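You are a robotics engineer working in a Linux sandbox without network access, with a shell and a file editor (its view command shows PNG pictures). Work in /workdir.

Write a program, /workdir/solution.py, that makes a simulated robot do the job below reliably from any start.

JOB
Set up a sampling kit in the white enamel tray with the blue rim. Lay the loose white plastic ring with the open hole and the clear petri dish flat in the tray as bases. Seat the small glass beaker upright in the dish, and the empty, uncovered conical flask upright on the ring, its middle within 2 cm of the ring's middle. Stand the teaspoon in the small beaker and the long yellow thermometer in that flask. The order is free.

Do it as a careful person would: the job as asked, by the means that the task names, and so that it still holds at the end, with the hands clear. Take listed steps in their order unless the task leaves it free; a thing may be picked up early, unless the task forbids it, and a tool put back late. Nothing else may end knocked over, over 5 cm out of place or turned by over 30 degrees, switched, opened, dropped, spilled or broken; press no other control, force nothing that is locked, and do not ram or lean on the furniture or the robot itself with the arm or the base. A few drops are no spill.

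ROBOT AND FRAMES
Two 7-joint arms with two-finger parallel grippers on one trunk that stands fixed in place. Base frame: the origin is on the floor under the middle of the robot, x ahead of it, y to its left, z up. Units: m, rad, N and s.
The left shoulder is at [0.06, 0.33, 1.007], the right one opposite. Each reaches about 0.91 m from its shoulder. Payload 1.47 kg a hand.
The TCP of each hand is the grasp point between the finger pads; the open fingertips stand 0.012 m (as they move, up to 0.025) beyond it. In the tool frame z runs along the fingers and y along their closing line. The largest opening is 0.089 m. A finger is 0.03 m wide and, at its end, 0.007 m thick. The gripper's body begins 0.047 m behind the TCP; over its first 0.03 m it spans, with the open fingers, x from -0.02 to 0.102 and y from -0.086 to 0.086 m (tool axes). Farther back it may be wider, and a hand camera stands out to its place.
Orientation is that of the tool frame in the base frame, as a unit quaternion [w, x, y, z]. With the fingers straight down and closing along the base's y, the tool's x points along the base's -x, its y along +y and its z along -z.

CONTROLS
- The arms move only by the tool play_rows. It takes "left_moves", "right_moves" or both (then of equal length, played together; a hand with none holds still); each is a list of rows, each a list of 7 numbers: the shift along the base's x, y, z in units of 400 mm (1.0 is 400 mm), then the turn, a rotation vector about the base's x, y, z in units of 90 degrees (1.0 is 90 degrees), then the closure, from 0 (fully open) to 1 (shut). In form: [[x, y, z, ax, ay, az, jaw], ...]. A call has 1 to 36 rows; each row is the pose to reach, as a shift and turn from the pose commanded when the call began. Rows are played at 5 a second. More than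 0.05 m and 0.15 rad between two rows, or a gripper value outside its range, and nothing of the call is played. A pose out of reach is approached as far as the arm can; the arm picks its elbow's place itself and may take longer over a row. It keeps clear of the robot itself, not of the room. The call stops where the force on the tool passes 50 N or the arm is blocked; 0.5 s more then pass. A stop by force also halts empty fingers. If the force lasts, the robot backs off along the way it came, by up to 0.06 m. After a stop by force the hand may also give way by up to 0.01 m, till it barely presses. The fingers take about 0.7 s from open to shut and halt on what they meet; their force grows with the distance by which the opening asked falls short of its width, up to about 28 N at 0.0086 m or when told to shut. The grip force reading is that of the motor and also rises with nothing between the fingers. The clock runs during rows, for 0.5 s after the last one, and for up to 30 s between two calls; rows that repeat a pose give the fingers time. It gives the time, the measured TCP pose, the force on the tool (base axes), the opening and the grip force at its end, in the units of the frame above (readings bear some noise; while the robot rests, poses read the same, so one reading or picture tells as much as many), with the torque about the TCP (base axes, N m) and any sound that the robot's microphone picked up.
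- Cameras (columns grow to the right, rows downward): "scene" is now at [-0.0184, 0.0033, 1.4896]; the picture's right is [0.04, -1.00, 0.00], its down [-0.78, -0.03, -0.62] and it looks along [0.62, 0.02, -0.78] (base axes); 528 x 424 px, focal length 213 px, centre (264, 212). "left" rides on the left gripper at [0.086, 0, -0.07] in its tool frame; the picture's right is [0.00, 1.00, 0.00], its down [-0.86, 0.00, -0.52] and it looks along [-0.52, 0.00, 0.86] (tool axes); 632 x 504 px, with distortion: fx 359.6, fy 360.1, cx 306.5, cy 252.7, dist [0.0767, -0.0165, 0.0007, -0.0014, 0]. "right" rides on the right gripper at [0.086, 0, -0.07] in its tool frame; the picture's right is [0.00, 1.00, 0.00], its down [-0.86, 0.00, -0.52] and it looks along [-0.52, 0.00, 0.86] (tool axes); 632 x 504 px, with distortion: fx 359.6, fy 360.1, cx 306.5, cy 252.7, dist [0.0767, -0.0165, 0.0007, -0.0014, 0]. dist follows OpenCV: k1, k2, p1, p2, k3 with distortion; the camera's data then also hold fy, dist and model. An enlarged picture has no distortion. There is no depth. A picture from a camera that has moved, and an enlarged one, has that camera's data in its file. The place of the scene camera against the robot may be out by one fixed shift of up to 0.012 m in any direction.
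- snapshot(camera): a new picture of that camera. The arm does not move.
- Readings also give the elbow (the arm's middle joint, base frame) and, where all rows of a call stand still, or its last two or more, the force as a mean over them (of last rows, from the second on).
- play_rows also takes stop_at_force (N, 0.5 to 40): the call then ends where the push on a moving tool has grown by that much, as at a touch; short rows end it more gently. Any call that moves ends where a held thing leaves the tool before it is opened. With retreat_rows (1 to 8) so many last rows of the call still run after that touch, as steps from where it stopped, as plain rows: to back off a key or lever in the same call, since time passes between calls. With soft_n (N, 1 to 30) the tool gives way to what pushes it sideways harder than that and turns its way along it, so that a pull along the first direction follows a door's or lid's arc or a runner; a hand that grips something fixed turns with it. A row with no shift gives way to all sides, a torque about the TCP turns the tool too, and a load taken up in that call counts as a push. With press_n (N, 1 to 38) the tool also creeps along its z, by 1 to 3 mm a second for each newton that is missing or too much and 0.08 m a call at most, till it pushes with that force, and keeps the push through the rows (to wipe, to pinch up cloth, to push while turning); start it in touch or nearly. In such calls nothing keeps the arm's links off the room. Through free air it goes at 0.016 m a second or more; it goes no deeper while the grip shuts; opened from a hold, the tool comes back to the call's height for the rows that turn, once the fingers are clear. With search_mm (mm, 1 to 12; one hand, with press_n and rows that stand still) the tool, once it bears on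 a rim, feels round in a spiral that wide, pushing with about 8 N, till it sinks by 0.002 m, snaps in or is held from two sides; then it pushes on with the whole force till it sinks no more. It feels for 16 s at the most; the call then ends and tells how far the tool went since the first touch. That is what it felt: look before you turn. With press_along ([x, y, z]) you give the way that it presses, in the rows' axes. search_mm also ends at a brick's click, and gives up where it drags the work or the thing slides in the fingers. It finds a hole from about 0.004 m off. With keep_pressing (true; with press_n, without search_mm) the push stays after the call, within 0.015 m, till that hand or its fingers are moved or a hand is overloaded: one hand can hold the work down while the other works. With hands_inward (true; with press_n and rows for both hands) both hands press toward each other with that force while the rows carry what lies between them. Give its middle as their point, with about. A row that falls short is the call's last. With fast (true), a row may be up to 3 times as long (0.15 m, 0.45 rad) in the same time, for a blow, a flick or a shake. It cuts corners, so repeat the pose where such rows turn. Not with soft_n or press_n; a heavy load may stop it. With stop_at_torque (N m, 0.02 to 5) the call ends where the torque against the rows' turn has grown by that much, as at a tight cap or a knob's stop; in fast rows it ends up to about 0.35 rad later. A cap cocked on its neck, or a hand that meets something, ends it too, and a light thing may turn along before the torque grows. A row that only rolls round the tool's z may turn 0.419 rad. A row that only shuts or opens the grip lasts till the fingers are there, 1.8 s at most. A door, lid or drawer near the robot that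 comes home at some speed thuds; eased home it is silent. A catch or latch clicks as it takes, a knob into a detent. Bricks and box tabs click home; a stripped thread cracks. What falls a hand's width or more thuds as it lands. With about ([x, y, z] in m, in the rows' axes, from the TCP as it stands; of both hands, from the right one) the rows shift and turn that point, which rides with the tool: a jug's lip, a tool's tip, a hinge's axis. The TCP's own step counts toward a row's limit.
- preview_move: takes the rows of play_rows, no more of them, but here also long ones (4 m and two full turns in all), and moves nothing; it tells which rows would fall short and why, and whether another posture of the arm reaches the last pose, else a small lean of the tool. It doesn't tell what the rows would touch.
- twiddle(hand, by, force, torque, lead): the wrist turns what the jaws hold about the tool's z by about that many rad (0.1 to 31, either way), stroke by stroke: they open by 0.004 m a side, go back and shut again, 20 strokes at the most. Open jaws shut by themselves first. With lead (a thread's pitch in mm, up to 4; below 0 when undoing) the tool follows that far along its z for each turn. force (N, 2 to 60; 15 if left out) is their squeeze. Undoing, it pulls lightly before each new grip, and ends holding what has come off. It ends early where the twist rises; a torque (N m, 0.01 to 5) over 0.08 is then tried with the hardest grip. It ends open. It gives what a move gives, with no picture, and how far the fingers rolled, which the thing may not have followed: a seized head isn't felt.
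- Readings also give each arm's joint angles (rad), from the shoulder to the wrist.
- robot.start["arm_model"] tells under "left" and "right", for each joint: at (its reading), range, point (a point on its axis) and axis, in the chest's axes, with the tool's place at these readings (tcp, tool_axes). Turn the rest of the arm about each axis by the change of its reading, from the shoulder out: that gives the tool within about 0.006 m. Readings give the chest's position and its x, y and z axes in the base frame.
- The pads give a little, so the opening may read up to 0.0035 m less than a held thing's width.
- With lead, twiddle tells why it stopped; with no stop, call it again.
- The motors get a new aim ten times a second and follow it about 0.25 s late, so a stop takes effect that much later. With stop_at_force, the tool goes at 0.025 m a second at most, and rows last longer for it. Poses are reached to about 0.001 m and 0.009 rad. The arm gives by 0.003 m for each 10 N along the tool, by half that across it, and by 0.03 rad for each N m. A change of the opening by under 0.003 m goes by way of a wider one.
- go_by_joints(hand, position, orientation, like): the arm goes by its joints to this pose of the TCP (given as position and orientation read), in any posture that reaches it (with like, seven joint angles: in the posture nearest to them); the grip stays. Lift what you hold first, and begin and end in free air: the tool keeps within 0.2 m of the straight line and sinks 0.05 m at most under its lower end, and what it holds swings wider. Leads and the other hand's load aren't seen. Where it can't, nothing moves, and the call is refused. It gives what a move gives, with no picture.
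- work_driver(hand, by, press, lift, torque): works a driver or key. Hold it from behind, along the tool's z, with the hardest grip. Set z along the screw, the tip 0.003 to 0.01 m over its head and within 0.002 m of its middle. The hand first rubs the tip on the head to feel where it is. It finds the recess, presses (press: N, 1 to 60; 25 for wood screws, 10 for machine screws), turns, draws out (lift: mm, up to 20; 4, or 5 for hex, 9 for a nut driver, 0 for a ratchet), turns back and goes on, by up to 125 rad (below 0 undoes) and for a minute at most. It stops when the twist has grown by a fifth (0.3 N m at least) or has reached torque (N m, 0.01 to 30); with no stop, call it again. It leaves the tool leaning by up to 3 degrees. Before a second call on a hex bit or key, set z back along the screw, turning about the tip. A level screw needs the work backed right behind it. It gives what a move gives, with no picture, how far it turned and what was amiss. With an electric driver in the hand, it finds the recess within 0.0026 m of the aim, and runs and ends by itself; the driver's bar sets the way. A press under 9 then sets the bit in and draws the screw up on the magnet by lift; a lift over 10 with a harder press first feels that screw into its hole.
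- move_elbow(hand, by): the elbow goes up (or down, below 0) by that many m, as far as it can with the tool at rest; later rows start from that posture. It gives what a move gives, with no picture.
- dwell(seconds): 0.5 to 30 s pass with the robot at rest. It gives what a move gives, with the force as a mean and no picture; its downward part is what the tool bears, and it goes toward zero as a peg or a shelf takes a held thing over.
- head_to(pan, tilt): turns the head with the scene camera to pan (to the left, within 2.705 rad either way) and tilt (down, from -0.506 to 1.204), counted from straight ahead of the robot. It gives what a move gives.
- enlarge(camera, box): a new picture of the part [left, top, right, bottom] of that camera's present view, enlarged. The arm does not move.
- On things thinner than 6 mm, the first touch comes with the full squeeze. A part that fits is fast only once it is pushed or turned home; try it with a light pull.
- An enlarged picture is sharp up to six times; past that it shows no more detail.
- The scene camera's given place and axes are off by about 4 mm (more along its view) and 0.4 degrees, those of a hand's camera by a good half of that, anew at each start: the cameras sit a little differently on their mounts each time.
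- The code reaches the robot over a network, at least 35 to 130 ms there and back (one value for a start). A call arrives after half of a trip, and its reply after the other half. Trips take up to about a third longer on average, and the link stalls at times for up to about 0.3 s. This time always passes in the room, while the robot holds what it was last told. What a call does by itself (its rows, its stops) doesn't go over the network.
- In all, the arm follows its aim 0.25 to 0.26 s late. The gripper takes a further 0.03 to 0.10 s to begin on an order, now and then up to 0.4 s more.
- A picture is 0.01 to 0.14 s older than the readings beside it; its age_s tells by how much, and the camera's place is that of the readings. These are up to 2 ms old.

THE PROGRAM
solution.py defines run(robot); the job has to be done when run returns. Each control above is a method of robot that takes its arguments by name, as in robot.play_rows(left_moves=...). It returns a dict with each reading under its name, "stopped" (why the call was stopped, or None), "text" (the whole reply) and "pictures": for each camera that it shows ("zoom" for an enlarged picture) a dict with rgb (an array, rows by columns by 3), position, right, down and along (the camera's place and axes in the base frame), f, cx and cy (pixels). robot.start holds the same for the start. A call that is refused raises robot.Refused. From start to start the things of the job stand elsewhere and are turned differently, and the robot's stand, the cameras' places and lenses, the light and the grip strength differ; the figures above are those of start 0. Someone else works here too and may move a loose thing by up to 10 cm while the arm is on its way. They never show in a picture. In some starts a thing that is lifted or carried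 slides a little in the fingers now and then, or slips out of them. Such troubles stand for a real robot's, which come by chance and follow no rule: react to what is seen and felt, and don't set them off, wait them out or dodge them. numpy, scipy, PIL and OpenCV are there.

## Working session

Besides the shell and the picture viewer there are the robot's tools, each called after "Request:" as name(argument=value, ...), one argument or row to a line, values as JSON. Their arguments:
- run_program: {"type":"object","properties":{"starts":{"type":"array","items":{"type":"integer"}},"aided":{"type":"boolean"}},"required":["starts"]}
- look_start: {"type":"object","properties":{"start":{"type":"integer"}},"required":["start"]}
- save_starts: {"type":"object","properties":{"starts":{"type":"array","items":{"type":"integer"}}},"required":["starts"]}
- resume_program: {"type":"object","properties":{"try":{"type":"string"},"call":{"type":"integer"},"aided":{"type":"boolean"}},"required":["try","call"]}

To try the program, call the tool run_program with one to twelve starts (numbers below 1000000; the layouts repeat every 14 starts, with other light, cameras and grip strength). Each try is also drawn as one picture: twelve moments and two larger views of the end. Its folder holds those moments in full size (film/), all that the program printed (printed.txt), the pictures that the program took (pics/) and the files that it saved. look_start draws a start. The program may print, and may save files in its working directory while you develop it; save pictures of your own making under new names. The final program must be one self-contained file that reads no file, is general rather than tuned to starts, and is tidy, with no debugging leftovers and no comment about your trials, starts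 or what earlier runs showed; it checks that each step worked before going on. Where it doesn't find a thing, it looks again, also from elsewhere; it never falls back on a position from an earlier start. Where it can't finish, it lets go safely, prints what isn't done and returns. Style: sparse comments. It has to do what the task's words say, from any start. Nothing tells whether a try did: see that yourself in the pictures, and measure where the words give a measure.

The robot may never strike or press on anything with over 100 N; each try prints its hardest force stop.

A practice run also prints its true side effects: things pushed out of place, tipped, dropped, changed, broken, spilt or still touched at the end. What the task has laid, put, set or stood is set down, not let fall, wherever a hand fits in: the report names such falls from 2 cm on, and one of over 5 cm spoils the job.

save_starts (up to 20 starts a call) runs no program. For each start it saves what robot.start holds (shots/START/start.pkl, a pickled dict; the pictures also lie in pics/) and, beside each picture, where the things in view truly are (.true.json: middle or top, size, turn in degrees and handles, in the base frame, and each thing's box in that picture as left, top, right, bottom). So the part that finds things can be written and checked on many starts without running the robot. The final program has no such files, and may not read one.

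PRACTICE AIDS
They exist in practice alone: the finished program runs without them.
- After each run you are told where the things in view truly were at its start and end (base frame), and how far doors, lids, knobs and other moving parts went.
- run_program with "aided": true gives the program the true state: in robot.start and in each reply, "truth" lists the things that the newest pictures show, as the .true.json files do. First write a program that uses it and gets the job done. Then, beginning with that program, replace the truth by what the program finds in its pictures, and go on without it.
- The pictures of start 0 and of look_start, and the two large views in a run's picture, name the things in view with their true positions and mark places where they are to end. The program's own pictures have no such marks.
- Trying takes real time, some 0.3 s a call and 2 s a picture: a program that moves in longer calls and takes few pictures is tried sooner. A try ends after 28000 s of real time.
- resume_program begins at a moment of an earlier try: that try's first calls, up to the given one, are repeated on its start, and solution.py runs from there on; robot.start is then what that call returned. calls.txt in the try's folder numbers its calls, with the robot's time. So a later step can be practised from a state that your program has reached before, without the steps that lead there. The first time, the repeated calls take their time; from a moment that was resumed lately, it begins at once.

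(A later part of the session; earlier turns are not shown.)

```bash
cd /workdir/dev; wc -l *.py; cat p1_geom.py
```

```text
    61 base.py
    30 geo.py
    52 kin.py
    58 lib.py
    11 mont.py
   243 p1_geom.py
   228 p2_arm.py
   349 p3_old.py
   322 p3_see.py
   110 p4_eyes.py
    40 p4_true.py
   297 p5_job.py
    36 p9_log.py
     9 pk.py
    10 t1.py
    24 t10.py
    18 t11.py
    21 t2.py
    35 t3.py
    26 t4.py
     6 t5.py
    25 t6.py
    18 t7.py
    16 t8.py
    41 t9.py
     8 v1.py
    10 vp.py
  2104 total
"""Sets up the sampling kit in the enamel tray.

Things are found by fitting their known outlines to the pictures. Every arm path is first
played through on a model of the arm and checked against what has been found.
"""
from collections import namedtuple
from functools import lru_cache
from itertools import product

import cv2
import numpy as np
from scipy.spatial.transform import Rotation

UP = np.array([0.0, 0.0, 1.0])
WIDE = 0.0888
FAR = 0.11
CAMERA_AT = np.array([0.086, 0.0, -0.07])
CAMERA_AXES = np.array([[0, 1, 0], [-0.8551, 0, -0.5185], [-0.5185, 0, 0.8551]]).T

TRAY_HALF = np.array([0.145, 0.1995])
TRAY_CORNER = 0.028
TRAY_HEIGHT = 0.04
TRAY_WALL = 0.03
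TRAY_FLOOR = 0.004
SCREEN_HEIGHT = 0.1
WORK_AREA = np.array([[0.33, -0.36], [0.86, 0.62]])

# Bodies as stacks of cylinders along their axis: from, to, radius.
BODY = {
    "ring": [(0, 0.013, 0.069)],
    "dish": [(0, 0.014, 0.044)],
    "beaker": [(0, 0.096, 0.038)],
    "flask": [(0, 0.04, 0.042), (0.04, 0.07, 0.035), (0.07, 0.1, 0.026), (0.1, 0.145, 0.019)],
    "spoon": [(0, 0.048, 0.015), (0.048, 0.14, 0.006)],
    "thermometer": [(0, 0.3, 0.006)],
    "large beaker": [(0, 0.2, 0.076)],
    "eyewash": [(0, 0.2, 0.02), (0.2, 0.29, 0.036)],
    "eyewash lever": [(0.11, 0.2, 0.014)],
}

ORDER = ("dish", "beaker", "spoon", "ring", "flask", "thermometer")
RODS = ("spoon", "thermometer")
BASE = {"beaker": "dish", "spoon": "beaker", "flask": "ring", "thermometer": "flask"}
# How high above its foot a base bears what stands in or on it, and how far from its axis.
BEARS = {"dish": (0.004, 0.01), "ring": (0.013, 0.035), "beaker": (0.003, 0.034), "flask": (0.003, 0.038)}
MOUTH = {"beaker": 0.037, "flask": 0.016}

Pose = namedtuple("Pose", "p R")
Thing = namedtuple("Thing", "foot axis")


class Trouble(Exception):
    """A step did not work out; the job is looked over and the step tried anew."""


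def unit(v):
    return v / np.linalg.norm(v, axis=-1, keepdims=True)


def turn(vector):
    return cv2.Rodrigues(np.asarray(vector, float))[0]


def turn_between(start, end):
    return cv2.Rodrigues(end @ start.T)[0].ravel()


def swing(a, b):
    """The shortest turn that takes direction a to direction b."""
    normal = np.cross(a, b)
    size = np.linalg.norm(normal)
    return turn(normal / size * np.arctan2(size, a @ b)) if size > 1e-9 else np.eye(3)


def heading(degrees):
    return np.array([np.cos(np.radians(degrees)), np.sin(np.radians(degrees)), 0.0])


def bearing(v):
    return np.degrees(np.arctan2(v[1], v[0]))


def apart(a, b):
    return float(np.linalg.norm((a - b)[:2]))


def lean(axis):
    return np.degrees(np.arccos(np.clip(axis[2], -1, 1)))


def attitude(yaw, tilt=0.0):
    """Tool axes with the camera's side facing yaw and the fingers swung out that way by tilt."""
    out, t = heading(yaw), np.radians(tilt)
    x, z = out * np.cos(t) + UP * np.sin(t), out * np.sin(t) - UP * np.cos(t)
    return np.column_stack([x, np.cross(z, x), z])


def shifted(pose, shift):
    return Pose(pose.p + shift, pose.R)


def backed(pose, distance):
    return shifted(pose, -distance * pose.R[:, 2])


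def looking_at(point, yaw, tilt, distance):
    R = attitude(yaw, tilt)
    return Pose(point - R @ (CAMERA_AT + distance * CAMERA_AXES[:, 2]), R)


def middle_of(name, thing):
    return thing.foot + BODY[name][-1][1] / 2 * thing.axis


def in_tool(thing, pose):
    return Thing(pose.R.T @ (thing.foot - pose.p), pose.R.T @ thing.axis)


def in_room(thing, pose):
    return Thing(pose.p + pose.R @ thing.foot, pose.R @ thing.axis)


def holding(held, R, goal):
    """The tool's pose, near the axes R, that brings a held thing to its goal."""
    R = swing(R @ held.axis, goal.axis) @ R
    return Pose(goal.foot - R @ held.foot, R)


def between(start, end, step, angle, eased=False):
    shift, spin = end.p - start.p, turn_between(start.R, end.R)
    count = max(np.linalg.norm(shift) / step, np.linalg.norm(spin) / angle, 1e-3)
    count = int(np.ceil(count * (1.35 if eased else 1)))
    parts = np.arange(1, count + 1) / count
    if eased:
        parts = parts - 0.35 * np.sin(2 * np.pi * parts) / (2 * np.pi)
    return [Pose(start.p + s * shift, turn(s * spin) @ start.R) for s in parts]


def across(axis):
    first = unit(np.cross(axis, np.eye(3)[np.argmin(np.abs(axis))]))
    return first, np.cross(axis, first)


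def fingertip(opening):
    """How far the fingertips stand beyond the TCP; the linkage swings them out as they shut."""
    return np.sqrt(0.055 ** 2 - (opening / 2 - 0.009) ** 2) - 0.030


def box_points(low, high, step):
    lines = [np.linspace(a, b, int(np.ceil(abs(b - a) / step)) + 1) for a, b in zip(low, high)]
    grid = np.array(list(product(*lines)))
    return grid[(np.isclose(grid, low) | np.isclose(grid, high)).any(axis=1)]


def hand_parts(opening, step):
    """Points on the fingers, knuckles, body and camera of a hand, part by part."""
    tip, half = fingertip(opening), opening / 2
    side = [box_points((-0.015, half, tip - 0.026), (0.016, half + 0.007, tip), step),
            box_points((-0.016, half, tip - 0.058), (0.016, half + 0.016, tip - 0.026), step),
            box_points((-0.02, 0.02, -0.1), (0.02, max(half + 0.042, 0.064), -0.047), 1.5 * step)]
    return side + [part * [1, -1, 1] for part in side] + [
        box_points((-0.038, -0.05, -0.15), (0.038, 0.05, -0.08), 1.8 * step),
        box_points((-0.06, -0.02, -0.145), (-0.038, 0.02, -0.095), 1.8 * step),
        box_points((0.068, -0.018, -0.092), (0.105, 0.018, -0.05), 1.5 * step)]


@lru_cache(64)
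def hand_points(opening):
    return np.vstack(hand_parts(opening, 0.014))


def body_points(name, thing):
    first, second = across(thing.axis)
    angles = np.linspace(0, 2 * np.pi, 16, endpoint=False)[:, None]
    round_ = np.cos(angles) * first + np.sin(angles) * second
    return np.vstack([thing.foot + h * thing.axis + radius * round_[::1 if radius > 0.01 else 4]
                      for low, high, radius in BODY[name]
                      for h in np.linspace(low, high, int((high - low) / 0.02) + 2)])


def corner_gap(a, b):
    return np.sqrt(np.maximum(a, 0) ** 2 + np.maximum(b, 0) ** 2) + np.minimum(np.maximum(a, b), 0)


class Room:
    """What has been found so far, and how far points are from it."""

    def __init__(self):
        self.bench = None
        self.tray = None
        self.screen = None
        self.things = {}

    @property
    def floor(self):
        return self.bench + TRAY_FLOOR

    def from_rim(self, points):
        """Level distance from the tray's outer edge, below zero inside."""
        local = np.abs((points - self.tray.p) @ self.tray.R)[..., :2] - (TRAY_HALF - TRAY_CORNER)
        return corner_gap(local[..., 0], local[..., 1]) - TRAY_CORNER

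    def from_screen(self, points):
        """Level distance from the low screen that ends the bench, below zero beyond it."""
        return (points - self.screen.p) @ self.screen.R[:, 1]

    def ground(self, points):
        return np.where(self.from_rim(points) < 0, self.floor, self.bench)

    def resting(self, name, places):
        """Places lifted to what would bear a thing there."""
        heights, base = self.ground(places), self.things.get(BASE.get(name))
        if base is not None and name not in RODS:
            height, radius = BEARS[BASE[name]]
            on_base = np.linalg.norm((places - base.foot)[..., :2], axis=-1) < radius
            heights = np.where(on_base, base.foot[2] + height, heights)
        return places * [1, 1, 0] + heights[..., None] * UP

    def gap_to(self, name, points):
        thing = self.things[name]
        offset = points - thing.foot
        h = offset @ thing.axis
        r = np.sqrt(np.maximum(np.einsum("ij,ij->i", offset, offset) - h ** 2, 0))
        gaps = np.full(len(points), FAR)
        near = (r < 0.08 + FAR) & (h < BODY[name][-1][1] + FAR)
        r, h = r[near], h[near]
        gaps[near] = np.min([corner_gap(r - radius, np.maximum(low - h, h - high))
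                             for low, high, radius in BODY[name]], axis=0)
        return gaps

    def gap(self, points, skip=()):
        height = points[..., 2] - self.bench
        rim, side = self.from_rim(points), self.from_screen(points)
        wall = TRAY_WALL * (1 - 0.4 * np.clip(height / TRAY_HEIGHT, 0, 1))
        clutter = np.where(points[..., 0] > self.tray.p[0] + 0.1, 0.4, 0.21)
        gaps = [corner_gap(np.maximum(rim, -wall - rim), height - TRAY_HEIGHT),
                corner_gap(np.maximum(side, -0.012 - side), height - SCREEN_HEIGHT),
                corner_gap(np.maximum(side + 0.06, 0.3 - points[..., 0]), height - clutter),
                corner_gap(WORK_AREA[1][0] - points[..., 0], height - 0.45)]
        gaps += [self.gap_to(name, points) for name in self.things if name not in skip]
        if "bench" not in skip:
            gaps.append(corner_gap(0.27 - points[..., 0], height))
        return np.min(gaps, axis=0)
```

```bash
cd /workdir/dev; cat p2_arm.py
```

```text
Leg = namedtuple("Leg", "to opening skip load margin", defaults=(WIDE, (), None, 0.012))


class Link:
    """The line to the robot, with its latest readings."""

    def __init__(self, robot):
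        self.robot, self.reading = robot, dict(robot.start)

    def call(self, name, **arguments):
        reply = getattr(self.robot, name)(**arguments)
        self.reading.update(reply)
        return reply


class Arm:
    """One arm: its model for planning, and its commands."""

    def __init__(self, link, side, room):
        self.link, self.side, self.room = link, side, room
        start = link.reading
        model, chest = start["arm_model"][side], np.array(start["chest position"])
        self.zero, self.limits = np.array(model["at"]), np.array(model["range"])
        self.pivots, self.axes = np.array(model["point"]) + chest, unit(np.array(model["axis"]))
        self.tool = Pose(np.array(model["tcp"]) + chest, np.array(model["tool_axes"]).T)
        self.shoulder = self.pivots[0]
        self.outward = np.sign(self.shoulder[1])
        self.home = Pose(self.shoulder + [0.31, self.outward * 0.17, 0.21],
                         attitude(self.outward * 5, 25))
        self.posture = self.solve(np.array([-0.4, -0.8, 0, 2.2, 0, 1.2, 0]), self.home, 60)[0]
        self.aim, self.jaw, self.other = self.pose, 0.0, None

    def read(self, name):
        return self.link.reading[f"{self.side}_{name}"]

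    @property
    def pose(self):
        w, x, y, z = self.read("orientation")
        return Pose(np.array(self.read("position")), Rotation.from_quat([x, y, z, w]).as_matrix())

    @property
    def joints(self):
        return np.array(self.read("joint angles"))

    def forward(self, joints):
        R, shift = np.eye(3), np.zeros(3)
        pivots, axes = np.zeros((7, 3)), np.zeros((7, 3))
        for i, angle in enumerate(joints - self.zero):
            pivots[i], axes[i] = R @ self.pivots[i] + shift, R @ self.axes[i]
            R = R @ turn(self.axes[i] * angle)
            shift = pivots[i] - R @ self.pivots[i]
        return Pose(R @ self.tool.p + shift, R @ self.tool.R), pivots, axes

    def solve(self, joints, goal, rounds=5):
        for _ in range(rounds):
            pose, pivots, axes = self.forward(joints)
            error = np.r_[goal.p - pose.p, 0.3 * turn_between(pose.R, goal.R)]
            if np.linalg.norm(error) < 1e-3:
                return joints, pivots
            jacobian = np.vstack([np.cross(axes, pose.p - pivots).T, 0.3 * axes.T])
            step = jacobian.T @ np.linalg.solve(jacobian @ jacobian.T + 1e-4 * np.eye(6), error)
            joints = joints + np.clip(step, -0.4, 0.4)
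        return joints, None

    @staticmethod
    def link_balls(pivots):
        elbow, wrist, flange = pivots[3], pivots[4], pivots[6]
        centres = [elbow + s * (wrist - elbow) for s in (0, 0.25, 0.5, 0.75, 1)]
        return (np.array(centres + [(wrist + flange) / 2, flange]),
                np.array([0.08, 0.085, 0.075, 0.06, 0.055, 0.06, 0.045]))

    def balls(self):
        pose, pivots, _ = self.forward(self.joints)
        centres, radii = self.link_balls(pivots)
        hand = pose.p + np.array([[0, 0, -0.06], CAMERA_AT]) @ pose.R.T
        return np.vstack([centres, hand]), np.r_[radii, 0.095, 0.035]

    def within_reach(self, pose):
        behind = pose.p - 0.247 * pose.R[:, 2] - self.shoulder
        along = behind @ pose.R[:, 2]
        aside = np.sqrt(max(behind @ behind - along ** 2, 0))
        return np.hypot(along, aside - 0.076) < 0.642

    def strain(self, pose):
        """How far a pose takes the arm from an easy posture."""
        facing = unit((pose.R[:, 0] + pose.R[:, 2]) * [1, 1, 0])
        twist = np.arccos(np.clip(facing @ unit((pose.p - self.shoulder) * [1, 1, 0]), -1, 1))
        if twist > 2.5:
            return np.inf
        joints = self.solve(self.posture, pose, 10)[0]
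        beyond = np.array([0.55 - joints[5], joints[3] - 2.4, 0.9 - joints[3], abs(joints[4]) - 1.2])
        return twist ** 2 / 3 + np.maximum(beyond, 0) @ [1.5, 3, 1.5, 0.5]

    def hand_gap(self, poses, leg):
        points = hand_points(round(leg.opening, 3))
        if leg.load is not None:
            points = np.vstack([points, leg.load])
        cloud = np.vstack([pose.p + points @ pose.R.T for pose in poses])
        return self.room.gap(cloud, leg.skip).min()

    def rehearse(self, legs, state=None):
        """Plays legs through on the model: the pose and joints at their end, or None."""
        pose, joints = state or (self.pose, self.joints)
        path = []
        for leg in legs:
            poses = between(pose, leg.to, 0.02, 0.09)
            if not self.within_reach(leg.to) or self.hand_gap(poses, leg) < leg.margin:
                return None
            pose, path = leg.to, path + poses
        others, sizes = self.other.balls()
        for pose in path:
            after, pivots = self.solve(joints, pose)
            room_left = np.minimum(after - self.limits[:, 0], self.limits[:, 1] - after)
            if (pivots is None or np.abs(after - joints).max() > 0.4 or room_left.min() < 0.12
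                    or after[3] > 2.85 or pivots[3, 2] < self.shoulder[2] + 0.06):
                return None
            joints = after
            centres, radii = self.link_balls(pivots)
            if (self.room.gap(centres) - radii).min() < 0.012:
                return None
            centres, radii = np.vstack([centres, pose.p]), np.r_[radii, 0.1]
            spacing = np.linalg.norm(centres[:, None] - others, axis=-1)
            if (spacing - sizes - radii[:, None]).min() < 0.0:
                return None
        return pose, joints

    def routes(self, start, goal):
        """Ways through free air from start to goal, the plainest first."""
        halfway = turn(turn_between(start.R, goal.R) / 2) @ start.R
        yield [goal]
        for rise in (0.0, 0.05, 0.1, 0.17):
            first = [shifted(start, rise * UP)] if rise else []
            height = max(start.p[2] + rise, goal.p[2])
            last = [shifted(goal, (height - goal.p[2]) * UP), goal]
            if rise:
                yield first + [goal]
                yield first + last
            for part, back in product((0.5, 0.2, 0.8), (0.06, 0.13)):
                by = start.p + rise * UP + part * (last[0].p - start.p - rise * UP) - [back, 0, 0]
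                yield first + [Pose(by, halfway)] + last
        yield [backed(start, 0.08), backed(goal, 0.08), goal]
        yield [backed(start, 0.08), self.home, backed(goal, 0.08), goal]

    def route(self, goal, state=None, then=(), **leg):
        """The first clear way to a goal from which further legs can be played, and their end."""
        state = state or (self.pose, self.joints)
        joints = state[1]
        for pose in between(state[0], goal, 0.08, 0.3):
            joints = self.solve(joints, pose, 3)[0]
        if self.rehearse([Leg(goal, **leg), *then], (goal, joints)):
            for poses in self.routes(state[0], goal):
                end = self.rehearse([Leg(pose, **leg) for pose in poses] + list(then), state)
                if end:
                    return poses, end
        return None, None

    def play(self, poses, **options):
        """Plays poses as rows and tells why the call was stopped, if it was."""
        for first in range(0, len(poses), 36):
            part = poses[first:first + 36]
            rows = [[*((pose.p - self.aim.p) / 0.4).tolist(),
                     *(turn_between(self.aim.R, pose.R) / (np.pi / 2)).tolist(), self.jaw]
                    for pose in part]
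            reply = self.link.call("play_rows", **{f"{self.side}_moves": rows}, **options)
            self.aim = self.pose if reply["stopped"] else part[-1]
            if reply["stopped"]:
                return reply["stopped"]
        return None

    def move(self, poses, step=0.045, angle=0.14):
        rows, last = [], self.aim
        for pose in poses:
            rows += between(last, pose, step, angle, eased=True)
            last = pose
        stopped = self.play(rows)
        if stopped:
            raise Trouble(stopped)
        if np.linalg.norm(self.pose.p - last.p) > 0.012:
            self.aim = self.pose
            raise Trouble(f"the {self.side} arm fell short")

    def feel(self, shift, step=0.004, force=3.0):
        """Moves on until something is touched, and tells whether it was."""
        start, way = self.aim, unit(shift)
        stopped = self.play(between(start, shifted(start, shift), step, 1), stop_at_force=force)
        if stopped:
            self.aim = shifted(start, (self.pose.p - start.p) @ way * way)
        return bool(stopped)

    def grip(self, opening):
        self.jaw = float(np.clip(1 - opening / WIDE, 0, 1))
        self.play([self.aim] * 3)
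        return self.read("opening")

    def travel(self, goal, **leg):
        poses, _ = self.route(goal, **leg)
        if poses is None:
            raise Trouble(f"no clear way for the {self.side} arm")
        self.move(poses)

    def swings_clear(self, joints):
        """Whether the arm can go by its joints from these to its resting posture."""
        for part in np.linspace(0.05, 1, 25):
            pose, pivots, _ = self.forward(joints + part * (self.posture - joints))
            centres, radii = self.link_balls(pivots)
            if min(self.hand_gap([pose], Leg(pose)), (self.room.gap(centres) - radii).min()) < 0.03:
                return False
        return True

    def park(self):
        if np.linalg.norm(self.pose.p - self.home.p) > 0.01:
            leg = {"margin": 0.002, "opening": WIDE * (1 - self.jaw)}
            poses, _ = self.route(self.home, **leg)
            for back, rise in product((0, 0.05), (0, 0.06, 0.12, 0.2)):
                if poses is None:
                    pose = shifted(backed(self.pose, back), rise * UP)
                    end = self.rehearse([Leg(pose, **leg)])
                    poses = [pose] if end and self.swings_clear(end[1]) else None
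            if poses is None:
                raise Trouble(f"no clear way back for the {self.side} arm")
            self.move(poses)
        if np.abs(self.joints - self.posture).max() > 0.3 or apart(self.pose.p, self.home.p) > 0.01:
            x, y, z, w = Rotation.from_matrix(self.home.R).as_quat().tolist()
            self.link.call("go_by_joints", hand=self.side, position=self.home.p.tolist(),
                           orientation=[w, x, y, z], like=self.posture.tolist())
            self.aim = self.pose
```

```bash
cd /workdir/dev; cat p3_see.py
```

```text
# A stroke is a run of model points with their directions, and the mark it leaves in a picture:
# a "line" or "spot" of that width, an "edge", or the "end" of a line.
Stroke = namedtuple("Stroke", "points along tint mark width faint weight")
Fit = namedtuple("Fit", "score thing")


class View:
    """One picture, free of distortion, with its camera."""

    def __init__(self, picture, shift=(0, 0, 0)):
        rgb = picture["rgb"]
        self.focal = np.array([picture["f"], picture.get("fy", picture["f"])])
        self.centre = np.array([picture["cx"], picture["cy"]])
        self.open = np.pad(np.ones(np.array(rgb.shape[:2]) - 6, np.uint8), 3)
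        if "dist" in picture:
            lens = np.eye(3)
            lens[[0, 1], [0, 1]], lens[:2, 2] = self.focal, self.centre
            maps = cv2.initUndistortRectifyMap(lens, np.array(picture["dist"], float), None, lens,
                                               rgb.shape[1::-1], cv2.CV_32FC1)
            rgb = cv2.remap(rgb, *maps, cv2.INTER_CUBIC, borderMode=cv2.BORDER_REPLICATE)
            self.open &= cv2.remap(self.open, *maps, cv2.INTER_NEAREST)
        self.rgb = rgb
        self.axes = np.column_stack([picture[k] for k in ("right", "down", "along")])
        self.eye = np.array(picture["position"]) + self.axes @ shift
        self.layers = {}

    def pixels(self, points):
        local = (points - self.eye) @ self.axes
        depth = np.maximum(local[..., 2], 1e-3)
        return self.centre + self.focal * local[..., :2] / depth[..., None], depth

    def hide(self, points):
        pixels, depth = self.pixels(points)
        if depth.min() > 0.005:
            hull = cv2.convexHull(pixels.astype(np.int32))
            cv2.fillConvexPoly(self.open, hull, 0)
            cv2.polylines(self.open, [hull], True, 0, 7)

    def tinted(self, tint):
        rgb = self.rgb.astype(np.float32)
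        bright = rgb[rgb.sum(-1) >= np.percentile(rgb.sum(-1), 60)]
        r, g, b = np.moveaxis(rgb / np.median(bright, axis=0) + 0.12, -1, 0)
        if tint == "dark":
            return -np.log((r + g + b) / 3)
        if tint == "red":
            return np.log(r / g) - np.maximum(np.log(g / b), 0)
        if tint == "yellow":
            return np.log(np.minimum(r, g) / b)
        return np.log(b / np.maximum(r, g))

    def layer(self, tint, width):
        """First and second derivatives, at the scale that suits a mark of so many pixels."""
        level = int(np.clip(np.round(2 * np.log2(max(width, 1) / 2)), 0, 9))
        if (tint, level) not in self.layers:
            if tint not in self.layers:
                self.layers[tint] = self.tinted(tint)
            sigma = 2 ** (level / 2)
            image = cv2.GaussianBlur(self.layers[tint], (0, 0), sigma)
            orders = ((1, 0), (0, 1), (2, 0), (1, 1), (0, 2))
            self.layers[tint, level] = np.dstack([
                cv2.Sobel(image, cv2.CV_32F, i, j, scale=sigma ** (i + j) / (8 if i + j == 1 else 4))
                for i, j in orders])
        return self.layers[tint, level]

    def evidence(self, stroke, blur=0.0):
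        """Per point, how clearly its mark shows (-1 to 1), and whether it is in sight."""
        pixels, depth = self.pixels(stroke.points)
        run = self.pixels(stroke.points + 1e-3 * stroke.along)[0] - pixels
        tx, ty = np.moveaxis(run / (np.linalg.norm(run, axis=-1, keepdims=True) + 1e-9), -1, 0)
        layer = self.layer(stroke.tint, max(stroke.width, blur) * self.focal[0] / np.median(depth))
        x = np.clip(pixels[..., 0], 0, layer.shape[1] - 1).astype(np.float32)
        y = np.clip(pixels[..., 1], 0, layer.shape[0] - 1).astype(np.float32)
        seen = self.open[y.astype(int), x.astype(int)] * (depth > 0.03) * stroke.weight
        samples = [cv2.remap(layer, x[i:i + 30000], y[i:i + 30000], cv2.INTER_LINEAR)
                   for i in range(0, len(x), 30000)]
        gx, gy, gxx, gxy, gyy = np.moveaxis(np.concatenate(samples), -1, 0)
        bend_along = gxx * tx ** 2 + 2 * gxy * tx * ty + gyy * ty ** 2
        bend_across = gxx + gyy - bend_along
        slope_along, slope_across = gx * tx + gy * ty, gy * tx - gx * ty
        if stroke.mark == "line":
            value = -bend_across - np.abs(bend_along) - 0.3 * np.abs(slope_across)
        elif stroke.mark == "spot":
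            value = -2 * np.maximum(bend_across, bend_along)
        elif stroke.mark == "end":
            value = -slope_along - np.abs(slope_across)
        else:
            value = (np.hypot(slope_across, 0.7 * bend_across)
                     - np.hypot(slope_along, 0.7 * bend_along))
        return np.maximum(value / (np.abs(value) + stroke.faint), -0.4), seen


def match(views, draw, blur=0.0):
    """How well the strokes drawn for each guess agree with the views."""
    total, sight, whole = 0.0, 0.0, 1e-9
    for view in views:
        for stroke in draw(view.eye):
            value, seen = view.evidence(stroke, blur)
            total, sight = total + (value * seen).mean(-1), sight + seen.mean(-1)
            whole = whole + np.broadcast_to(stroke.weight, seen.shape).mean(-1)
    return total / (sight + 0.2 * whole) * 1.2


def climb(rate, size, rounds=7):
    """The best rated guess of so many numbers, each about 1 at most, by ever tighter sampling."""
    random = np.random.default_rng(0)
    best, middle, shape, count = np.zeros(size), np.zeros(size), np.eye(size), 24 * size
    for _ in range(rounds):
        guesses = random.multivariate_normal(middle, shape, count)
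        guesses[0] = best
        rating = rate(guesses)
        elite = guesses[np.argsort(-rating)[:count // 6]]
        best, middle = elite[0], elite[:3].mean(0)
        shape = 0.75 * (elite - middle).T @ (elite - middle) / len(elite) + 0.2 * shape
    return best, rating.max()


def peaks(points, rating, count, spacing):
    """The numbers of the best rated points that keep their distance from each other."""
    chosen = []
    for i in np.argsort(-rating)[:3000]:
        if len(chosen) < count and all(np.abs(points[i] - points[k]).max() > spacing for k in chosen):
            chosen.append(i)
    return chosen


def patch(centre, half, step):
    x, y = (np.arange(c - h, c + h + 1e-9, step) for c, h in zip(centre, np.broadcast_to(half, 2)))
    return np.stack(np.meshgrid(x, y, [0.0]), -1).reshape(-1, 3)


def directions(leans, step):
    """Directions all round at so many degrees from upright, about a step of degrees apart."""
    return np.array([np.sin(t) * heading(yaw) + np.cos(t) * UP for t in np.radians(leans)
                     for yaw in np.linspace(0, 360, int(360 / step * np.sin(t)) + 1, endpoint=False)])


# Round things: circles (radius, height, mark, width, faint, weight), then the wall's profile.
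CIRCLES = {
    "ring": [(0.027, 0.0128, "edge", 0.001, 0.02, 1.3), (0.042, 0.0128, "edge", 0.001, 0.01, 0.8),
             (0.0548, 0.01, "edge", 0.001, 0.01, 0.8), (0.068, 0.0055, "edge", 0.001, 0.01, 1.0)],
    "dish": [(0.0434, 0.0135, "edge", 0.001, 0.03, 1.0), (0.0433, 0.013, "line", 0.002, 0.02, 0.4),
             (0.0433, 0.001, "edge", 0.001, 0.01, 0.4), (0.0354, 0.001, "line", 0.0025, 0.04, 0.5)],
    "beaker": [(0.038, 0.0955, "edge", 0.001, 0.03, 1.3), (0.0368, 0.095, "line", 0.002, 0.02, 0.3),
               (0.034, 0.002, "edge", 0.001, 0.01, 0.6)],
    "flask": [(0.0162, 0.1425, "line", 0.002, 0.04, 0.5), (0.0165, 0.1425, "edge", 0.001, 0.04, 0.6),
              (0.0305, 0.001, "line", 0.0018, 0.04, 0.6), (0.0415, 0.009, "edge", 0.001, 0.01, 0.5)],
    "large beaker": [(0.067, 0.003, "edge", 0.002, 0.01, 1.0),
                     (0.071, 0.198, "edge", 0.002, 0.02, 0.5)],
}
WALLS = {
    "beaker": [(0.0345, 0.01), (0.035, 0.088)],
    "flask": [(0.0412, 0.02), (0.0178, 0.104), (0.0168, 0.138)],
    "large beaker": [(0.068, 0.01), (0.068, 0.19)],
}


def draw_round(name, feet, axes, count):
    def draw(eye):
        toward = eye - feet
        rise = (toward * axes).sum(-1, keepdims=True)
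        toward = toward - rise * axes
        reach = np.linalg.norm(toward, axis=-1, keepdims=True) + 1e-9
        first = (toward / reach)[:, None]
        second = np.cross(axes[:, None], first)
        angles = np.linspace(0, 2 * np.pi, count, endpoint=False)[:, None]
        out = np.cos(angles) * first + np.sin(angles) * second
        along = np.cos(angles) * second - np.sin(angles) * first
        strokes = [Stroke((feet + height * axes)[:, None] + radius * out, along, "dark", *looks)
                   for radius, height, *looks in CIRCLES[name]]
        wall = WALLS.get(name, [])
        for (r0, h0), (r1, h1) in zip(wall, wall[1:]):
            slope = (r1 - r0) / (h1 - h0)
            cosine = ((r0 + slope * (rise - h0)) / reach)[:, None]
            sides = np.tile([1, -1], count // 5)[:, None]
            parts = np.repeat(np.linspace(0, 1, count // 5), 2)[:, None]
            out = np.clip(cosine, -1, 1) * first + sides * np.sqrt(np.maximum(1 - cosine ** 2, 0)) * second
            points = feet[:, None] + (h0 + parts * (h1 - h0)) * axes[:, None] + (r0 + parts * (r1 - r0)) * out
            weight = (np.abs(cosine[..., 0]) < 0.9) * min(8 * (h1 - h0), 0.7)
            strokes.append(Stroke(points, axes[:, None] + slope * out, "dark", "edge", 0.001, 0.01, weight))
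        return strokes
    return draw


# Long things: runs along the axis (from, to, points, tint, mark, width, faint, weight).
RUNS = {
    "spoon": [(0.024, 0.024, 1, "dark", "spot", 0.024, 0.15, 0.8),
              (0.056, 0.132, 14, "dark", "line", 0.0065, 0.1, 1.2),
              (0.14, 0.14, 1, "dark", "end", 0.006, 0.1, 0.3)],
    "thermometer": [(0.007, 0.007, 1, "red", "spot", 0.006, 0.1, 1.0),
                    (0.28, 0.28, 1, "yellow", "spot", 0.009, 0.1, 1.0),
                    (0.11, 0.265, 16, "yellow", "line", 0.005, 0.015, 0.7),
                    (0.02, 0.09, 8, "red", "line", 0.002, 0.015, 0.4)],
    "eyewash": [(0.02, 0.035, 2, "red", "line", 0.028, 0.1, 0.6),
                (0.11, 0.16, 5, "red", "line", 0.03, 0.1, 1.0),
                (0.055, 0.085, 3, "dark", "line", 0.028, 0.2, 0.6)],
    "eyewash lever": [(0.125, 0.155, 4, "red", "line", 0.012, 0.1, 1.0)],
}


def draw_long(feet, axes, runs):
    strokes = [Stroke(feet[:, None] + np.linspace(low, high, count)[:, None] * axes[:, None],
                      axes[:, None], *looks) for low, high, count, *looks in runs]
    return lambda eye: strokes


def drawing(name, feet, axes, count=40):
    feet, axes = np.broadcast_arrays(feet, axes)
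    if name in RUNS:
        return draw_long(feet, axes, RUNS[name])
    return draw_round(name, feet, axes, count)


def draw_tray(places, turns):
    """The blue rim, for guesses of the tray's place and turn."""
    inner, radius = np.r_[TRAY_HALF - TRAY_CORNER, 0], TRAY_CORNER - 0.0018
    points, along = [], []
    for side in range(0, 360, 90):
        out, run = heading(side), heading(side + 90)
        for angle in side + np.array([20, 45, 70]):
            points.append(inner * (out + run) + radius * heading(angle))
            along.append(heading(angle + 90))
        for part in np.linspace(-1, 1, 12):
            points.append(inner * (out + part * run) + radius * out)
            along.append(run)
    spin = Rotation.from_rotvec(np.outer(turns, UP)).as_matrix().transpose(0, 2, 1)
    points = places[:, None] + np.array(points) @ spin + UP * (TRAY_HEIGHT - 0.0025)
    strokes = [Stroke(points, np.array(along) @ spin, "blue", "line", 0.003, 0.1, 1.0)]
    return lambda eye: strokes


def finger_stroke(pose, opening):
    """The outline of the fingers' ends as the hand's own camera sees it."""
    edges = np.array([[[-13.7, 0, -24], [-13.7, 0, -6]], [[-10.5, 0, -1.3], [11.5, 0, -1.3]],
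                      [[16.5, 2.8, -2.5], [16.5, 5.5, -2.5]], [[16.5, 6.8, -4], [16.5, 6.8, -18]]])
    edges = edges / 1000 + [0, opening / 2, fingertip(opening)]
    edges = np.vstack([edges, edges * [1, -1, 1]]) @ pose.R.T + pose.p
    runs = edges[:, 1] - edges[:, 0]
    points = edges[:, 0] + np.linspace(0, 1, 8)[:, None, None] * runs
    return Stroke(points.reshape(1, -1, 3), np.tile(unit(runs), (8, 1)), "dark", "edge", 0.0005, 0.5, 1)


def camera_shift(view, stroke, doubt):
    """The shift of a camera, in its own axes, that puts a known outline where it shows."""
    def rate(steps):
        moved = stroke.points - ((shift + spread * steps) @ view.axes.T)[:, None]
        value, seen = view.evidence(stroke._replace(points=moved), blur)
        return (value * seen).mean(-1)

    shift = np.zeros(3)
    for spread, blur in ((doubt, 1.4 * doubt), (doubt / 3, doubt / 2), (doubt / 8, 0.0)):
        shift = shift + spread * climb(rate, 3, 10)[0]
    return shift


def find_tray(views, heights):
    def rate(guesses, blur, views=views):
        return match(views, draw_tray(guesses[:, :3], guesses[:, 3]), blur)

    places = patch((0.55, 0.15), (0.15, 0.3), 0.025)
    guesses = np.vstack([np.column_stack([places + height * UP, np.full(len(places), angle)])
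                         for height, angle in product(heights, np.radians(np.arange(-90, 90, 10)))])
    fits = []
    for guess in guesses[peaks(guesses, rate(guesses, 0.035, views[:1]), 3, 0.04)]:
        for blur, spread in ((0.025, 0.015), (0.01, 0.005), (0.0, 0.0015)):
            spread = spread * np.array([1, 1, 1, 5])
            step, score = climb(lambda steps: rate(guess + spread * steps, blur), 4)
            guess = guess + spread * step
        fits.append((score, Pose(guess[:3], turn(guess[3] * UP))))
    return max(fits, key=lambda fit: fit[0])


def find_screen(views, tray):
    """The low screen to the right of the work place, by its dark top edge."""
    lines = patch((tray.p[1] - 0.55, 0), (0.3, 0.3), 0.003)
    along = np.column_stack([np.cos(lines[:, 1]), np.sin(lines[:, 1]), lines[:, 2]])
    middles = tray.p * [1, 0, 1] + np.outer(lines[:, 0], [0, 1, 0]) + [0.08, 0, SCREEN_HEIGHT]
    rating = match(views, draw_long(middles, along, [(-0.14, 0.16, 20, "dark", "line", 0.012, 0.2, 1)]))
    best = np.argmax(rating)
    return rating[best], Pose(middles[best] + [0, 0.004, 0], turn(lines[best, 1] * UP))


def freedom(shifts=(), turns=()):
    """The ways in which a pose may be off, as rows of a shift and a turn."""
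    return np.array([[*shift, 0, 0, 0] for shift in shifts] + [[0, 0, 0, *spin] for spin in turns])


def displaced(thing, pivot, motions):
    spin = Rotation.from_rotvec(motions[:, 3:])
    return pivot + spin.apply(thing.foot - pivot) + motions[:, :3], spin.apply(thing.axis)


def refine(name, views, thing, ways, blur=0.0):
    """The best fit of a thing near a pose."""
    def rate(steps):
        return match(views, drawing(name, *displaced(thing, pivot, steps @ ways)), blur)

    pivot = middle_of(name, thing)
    step, score = climb(rate, len(ways), 4 + len(ways))
    return Fit(score, Thing(*(part[0] for part in displaced(thing, pivot, step[None] @ ways))))


def search(name, views, feet, axes, ways, count=4, blur=0.003):
    """The best fit of a thing, starting from the most promising of many poses."""
    def rate(chosen, count):
        return np.concatenate([match(views, drawing(name, feet[part], axes[part], count), blur)
                               for part in np.array_split(chosen, len(chosen) // 4000 + 1)])

    feet, axes = np.broadcast_arrays(feet, axes)
    chosen = np.arange(len(feet))
    if not len(chosen):
        return Fit(0.0, None)
    if len(chosen) > 2000 and name not in RUNS:
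        chosen = np.argsort(-rate(chosen, 12))[:1500]
    ends = np.hstack([feet, feet + BODY[name][-1][1] * axes])[chosen]
    return best_of(refine(name, views, Thing(feet[i], axes[i]), ways)
                   for i in chosen[peaks(ends, rate(chosen, 40), count, 0.01)])


def best_of(fits):
    return max(fits, key=lambda fit: fit.score, default=Fit(0.0, None))
```

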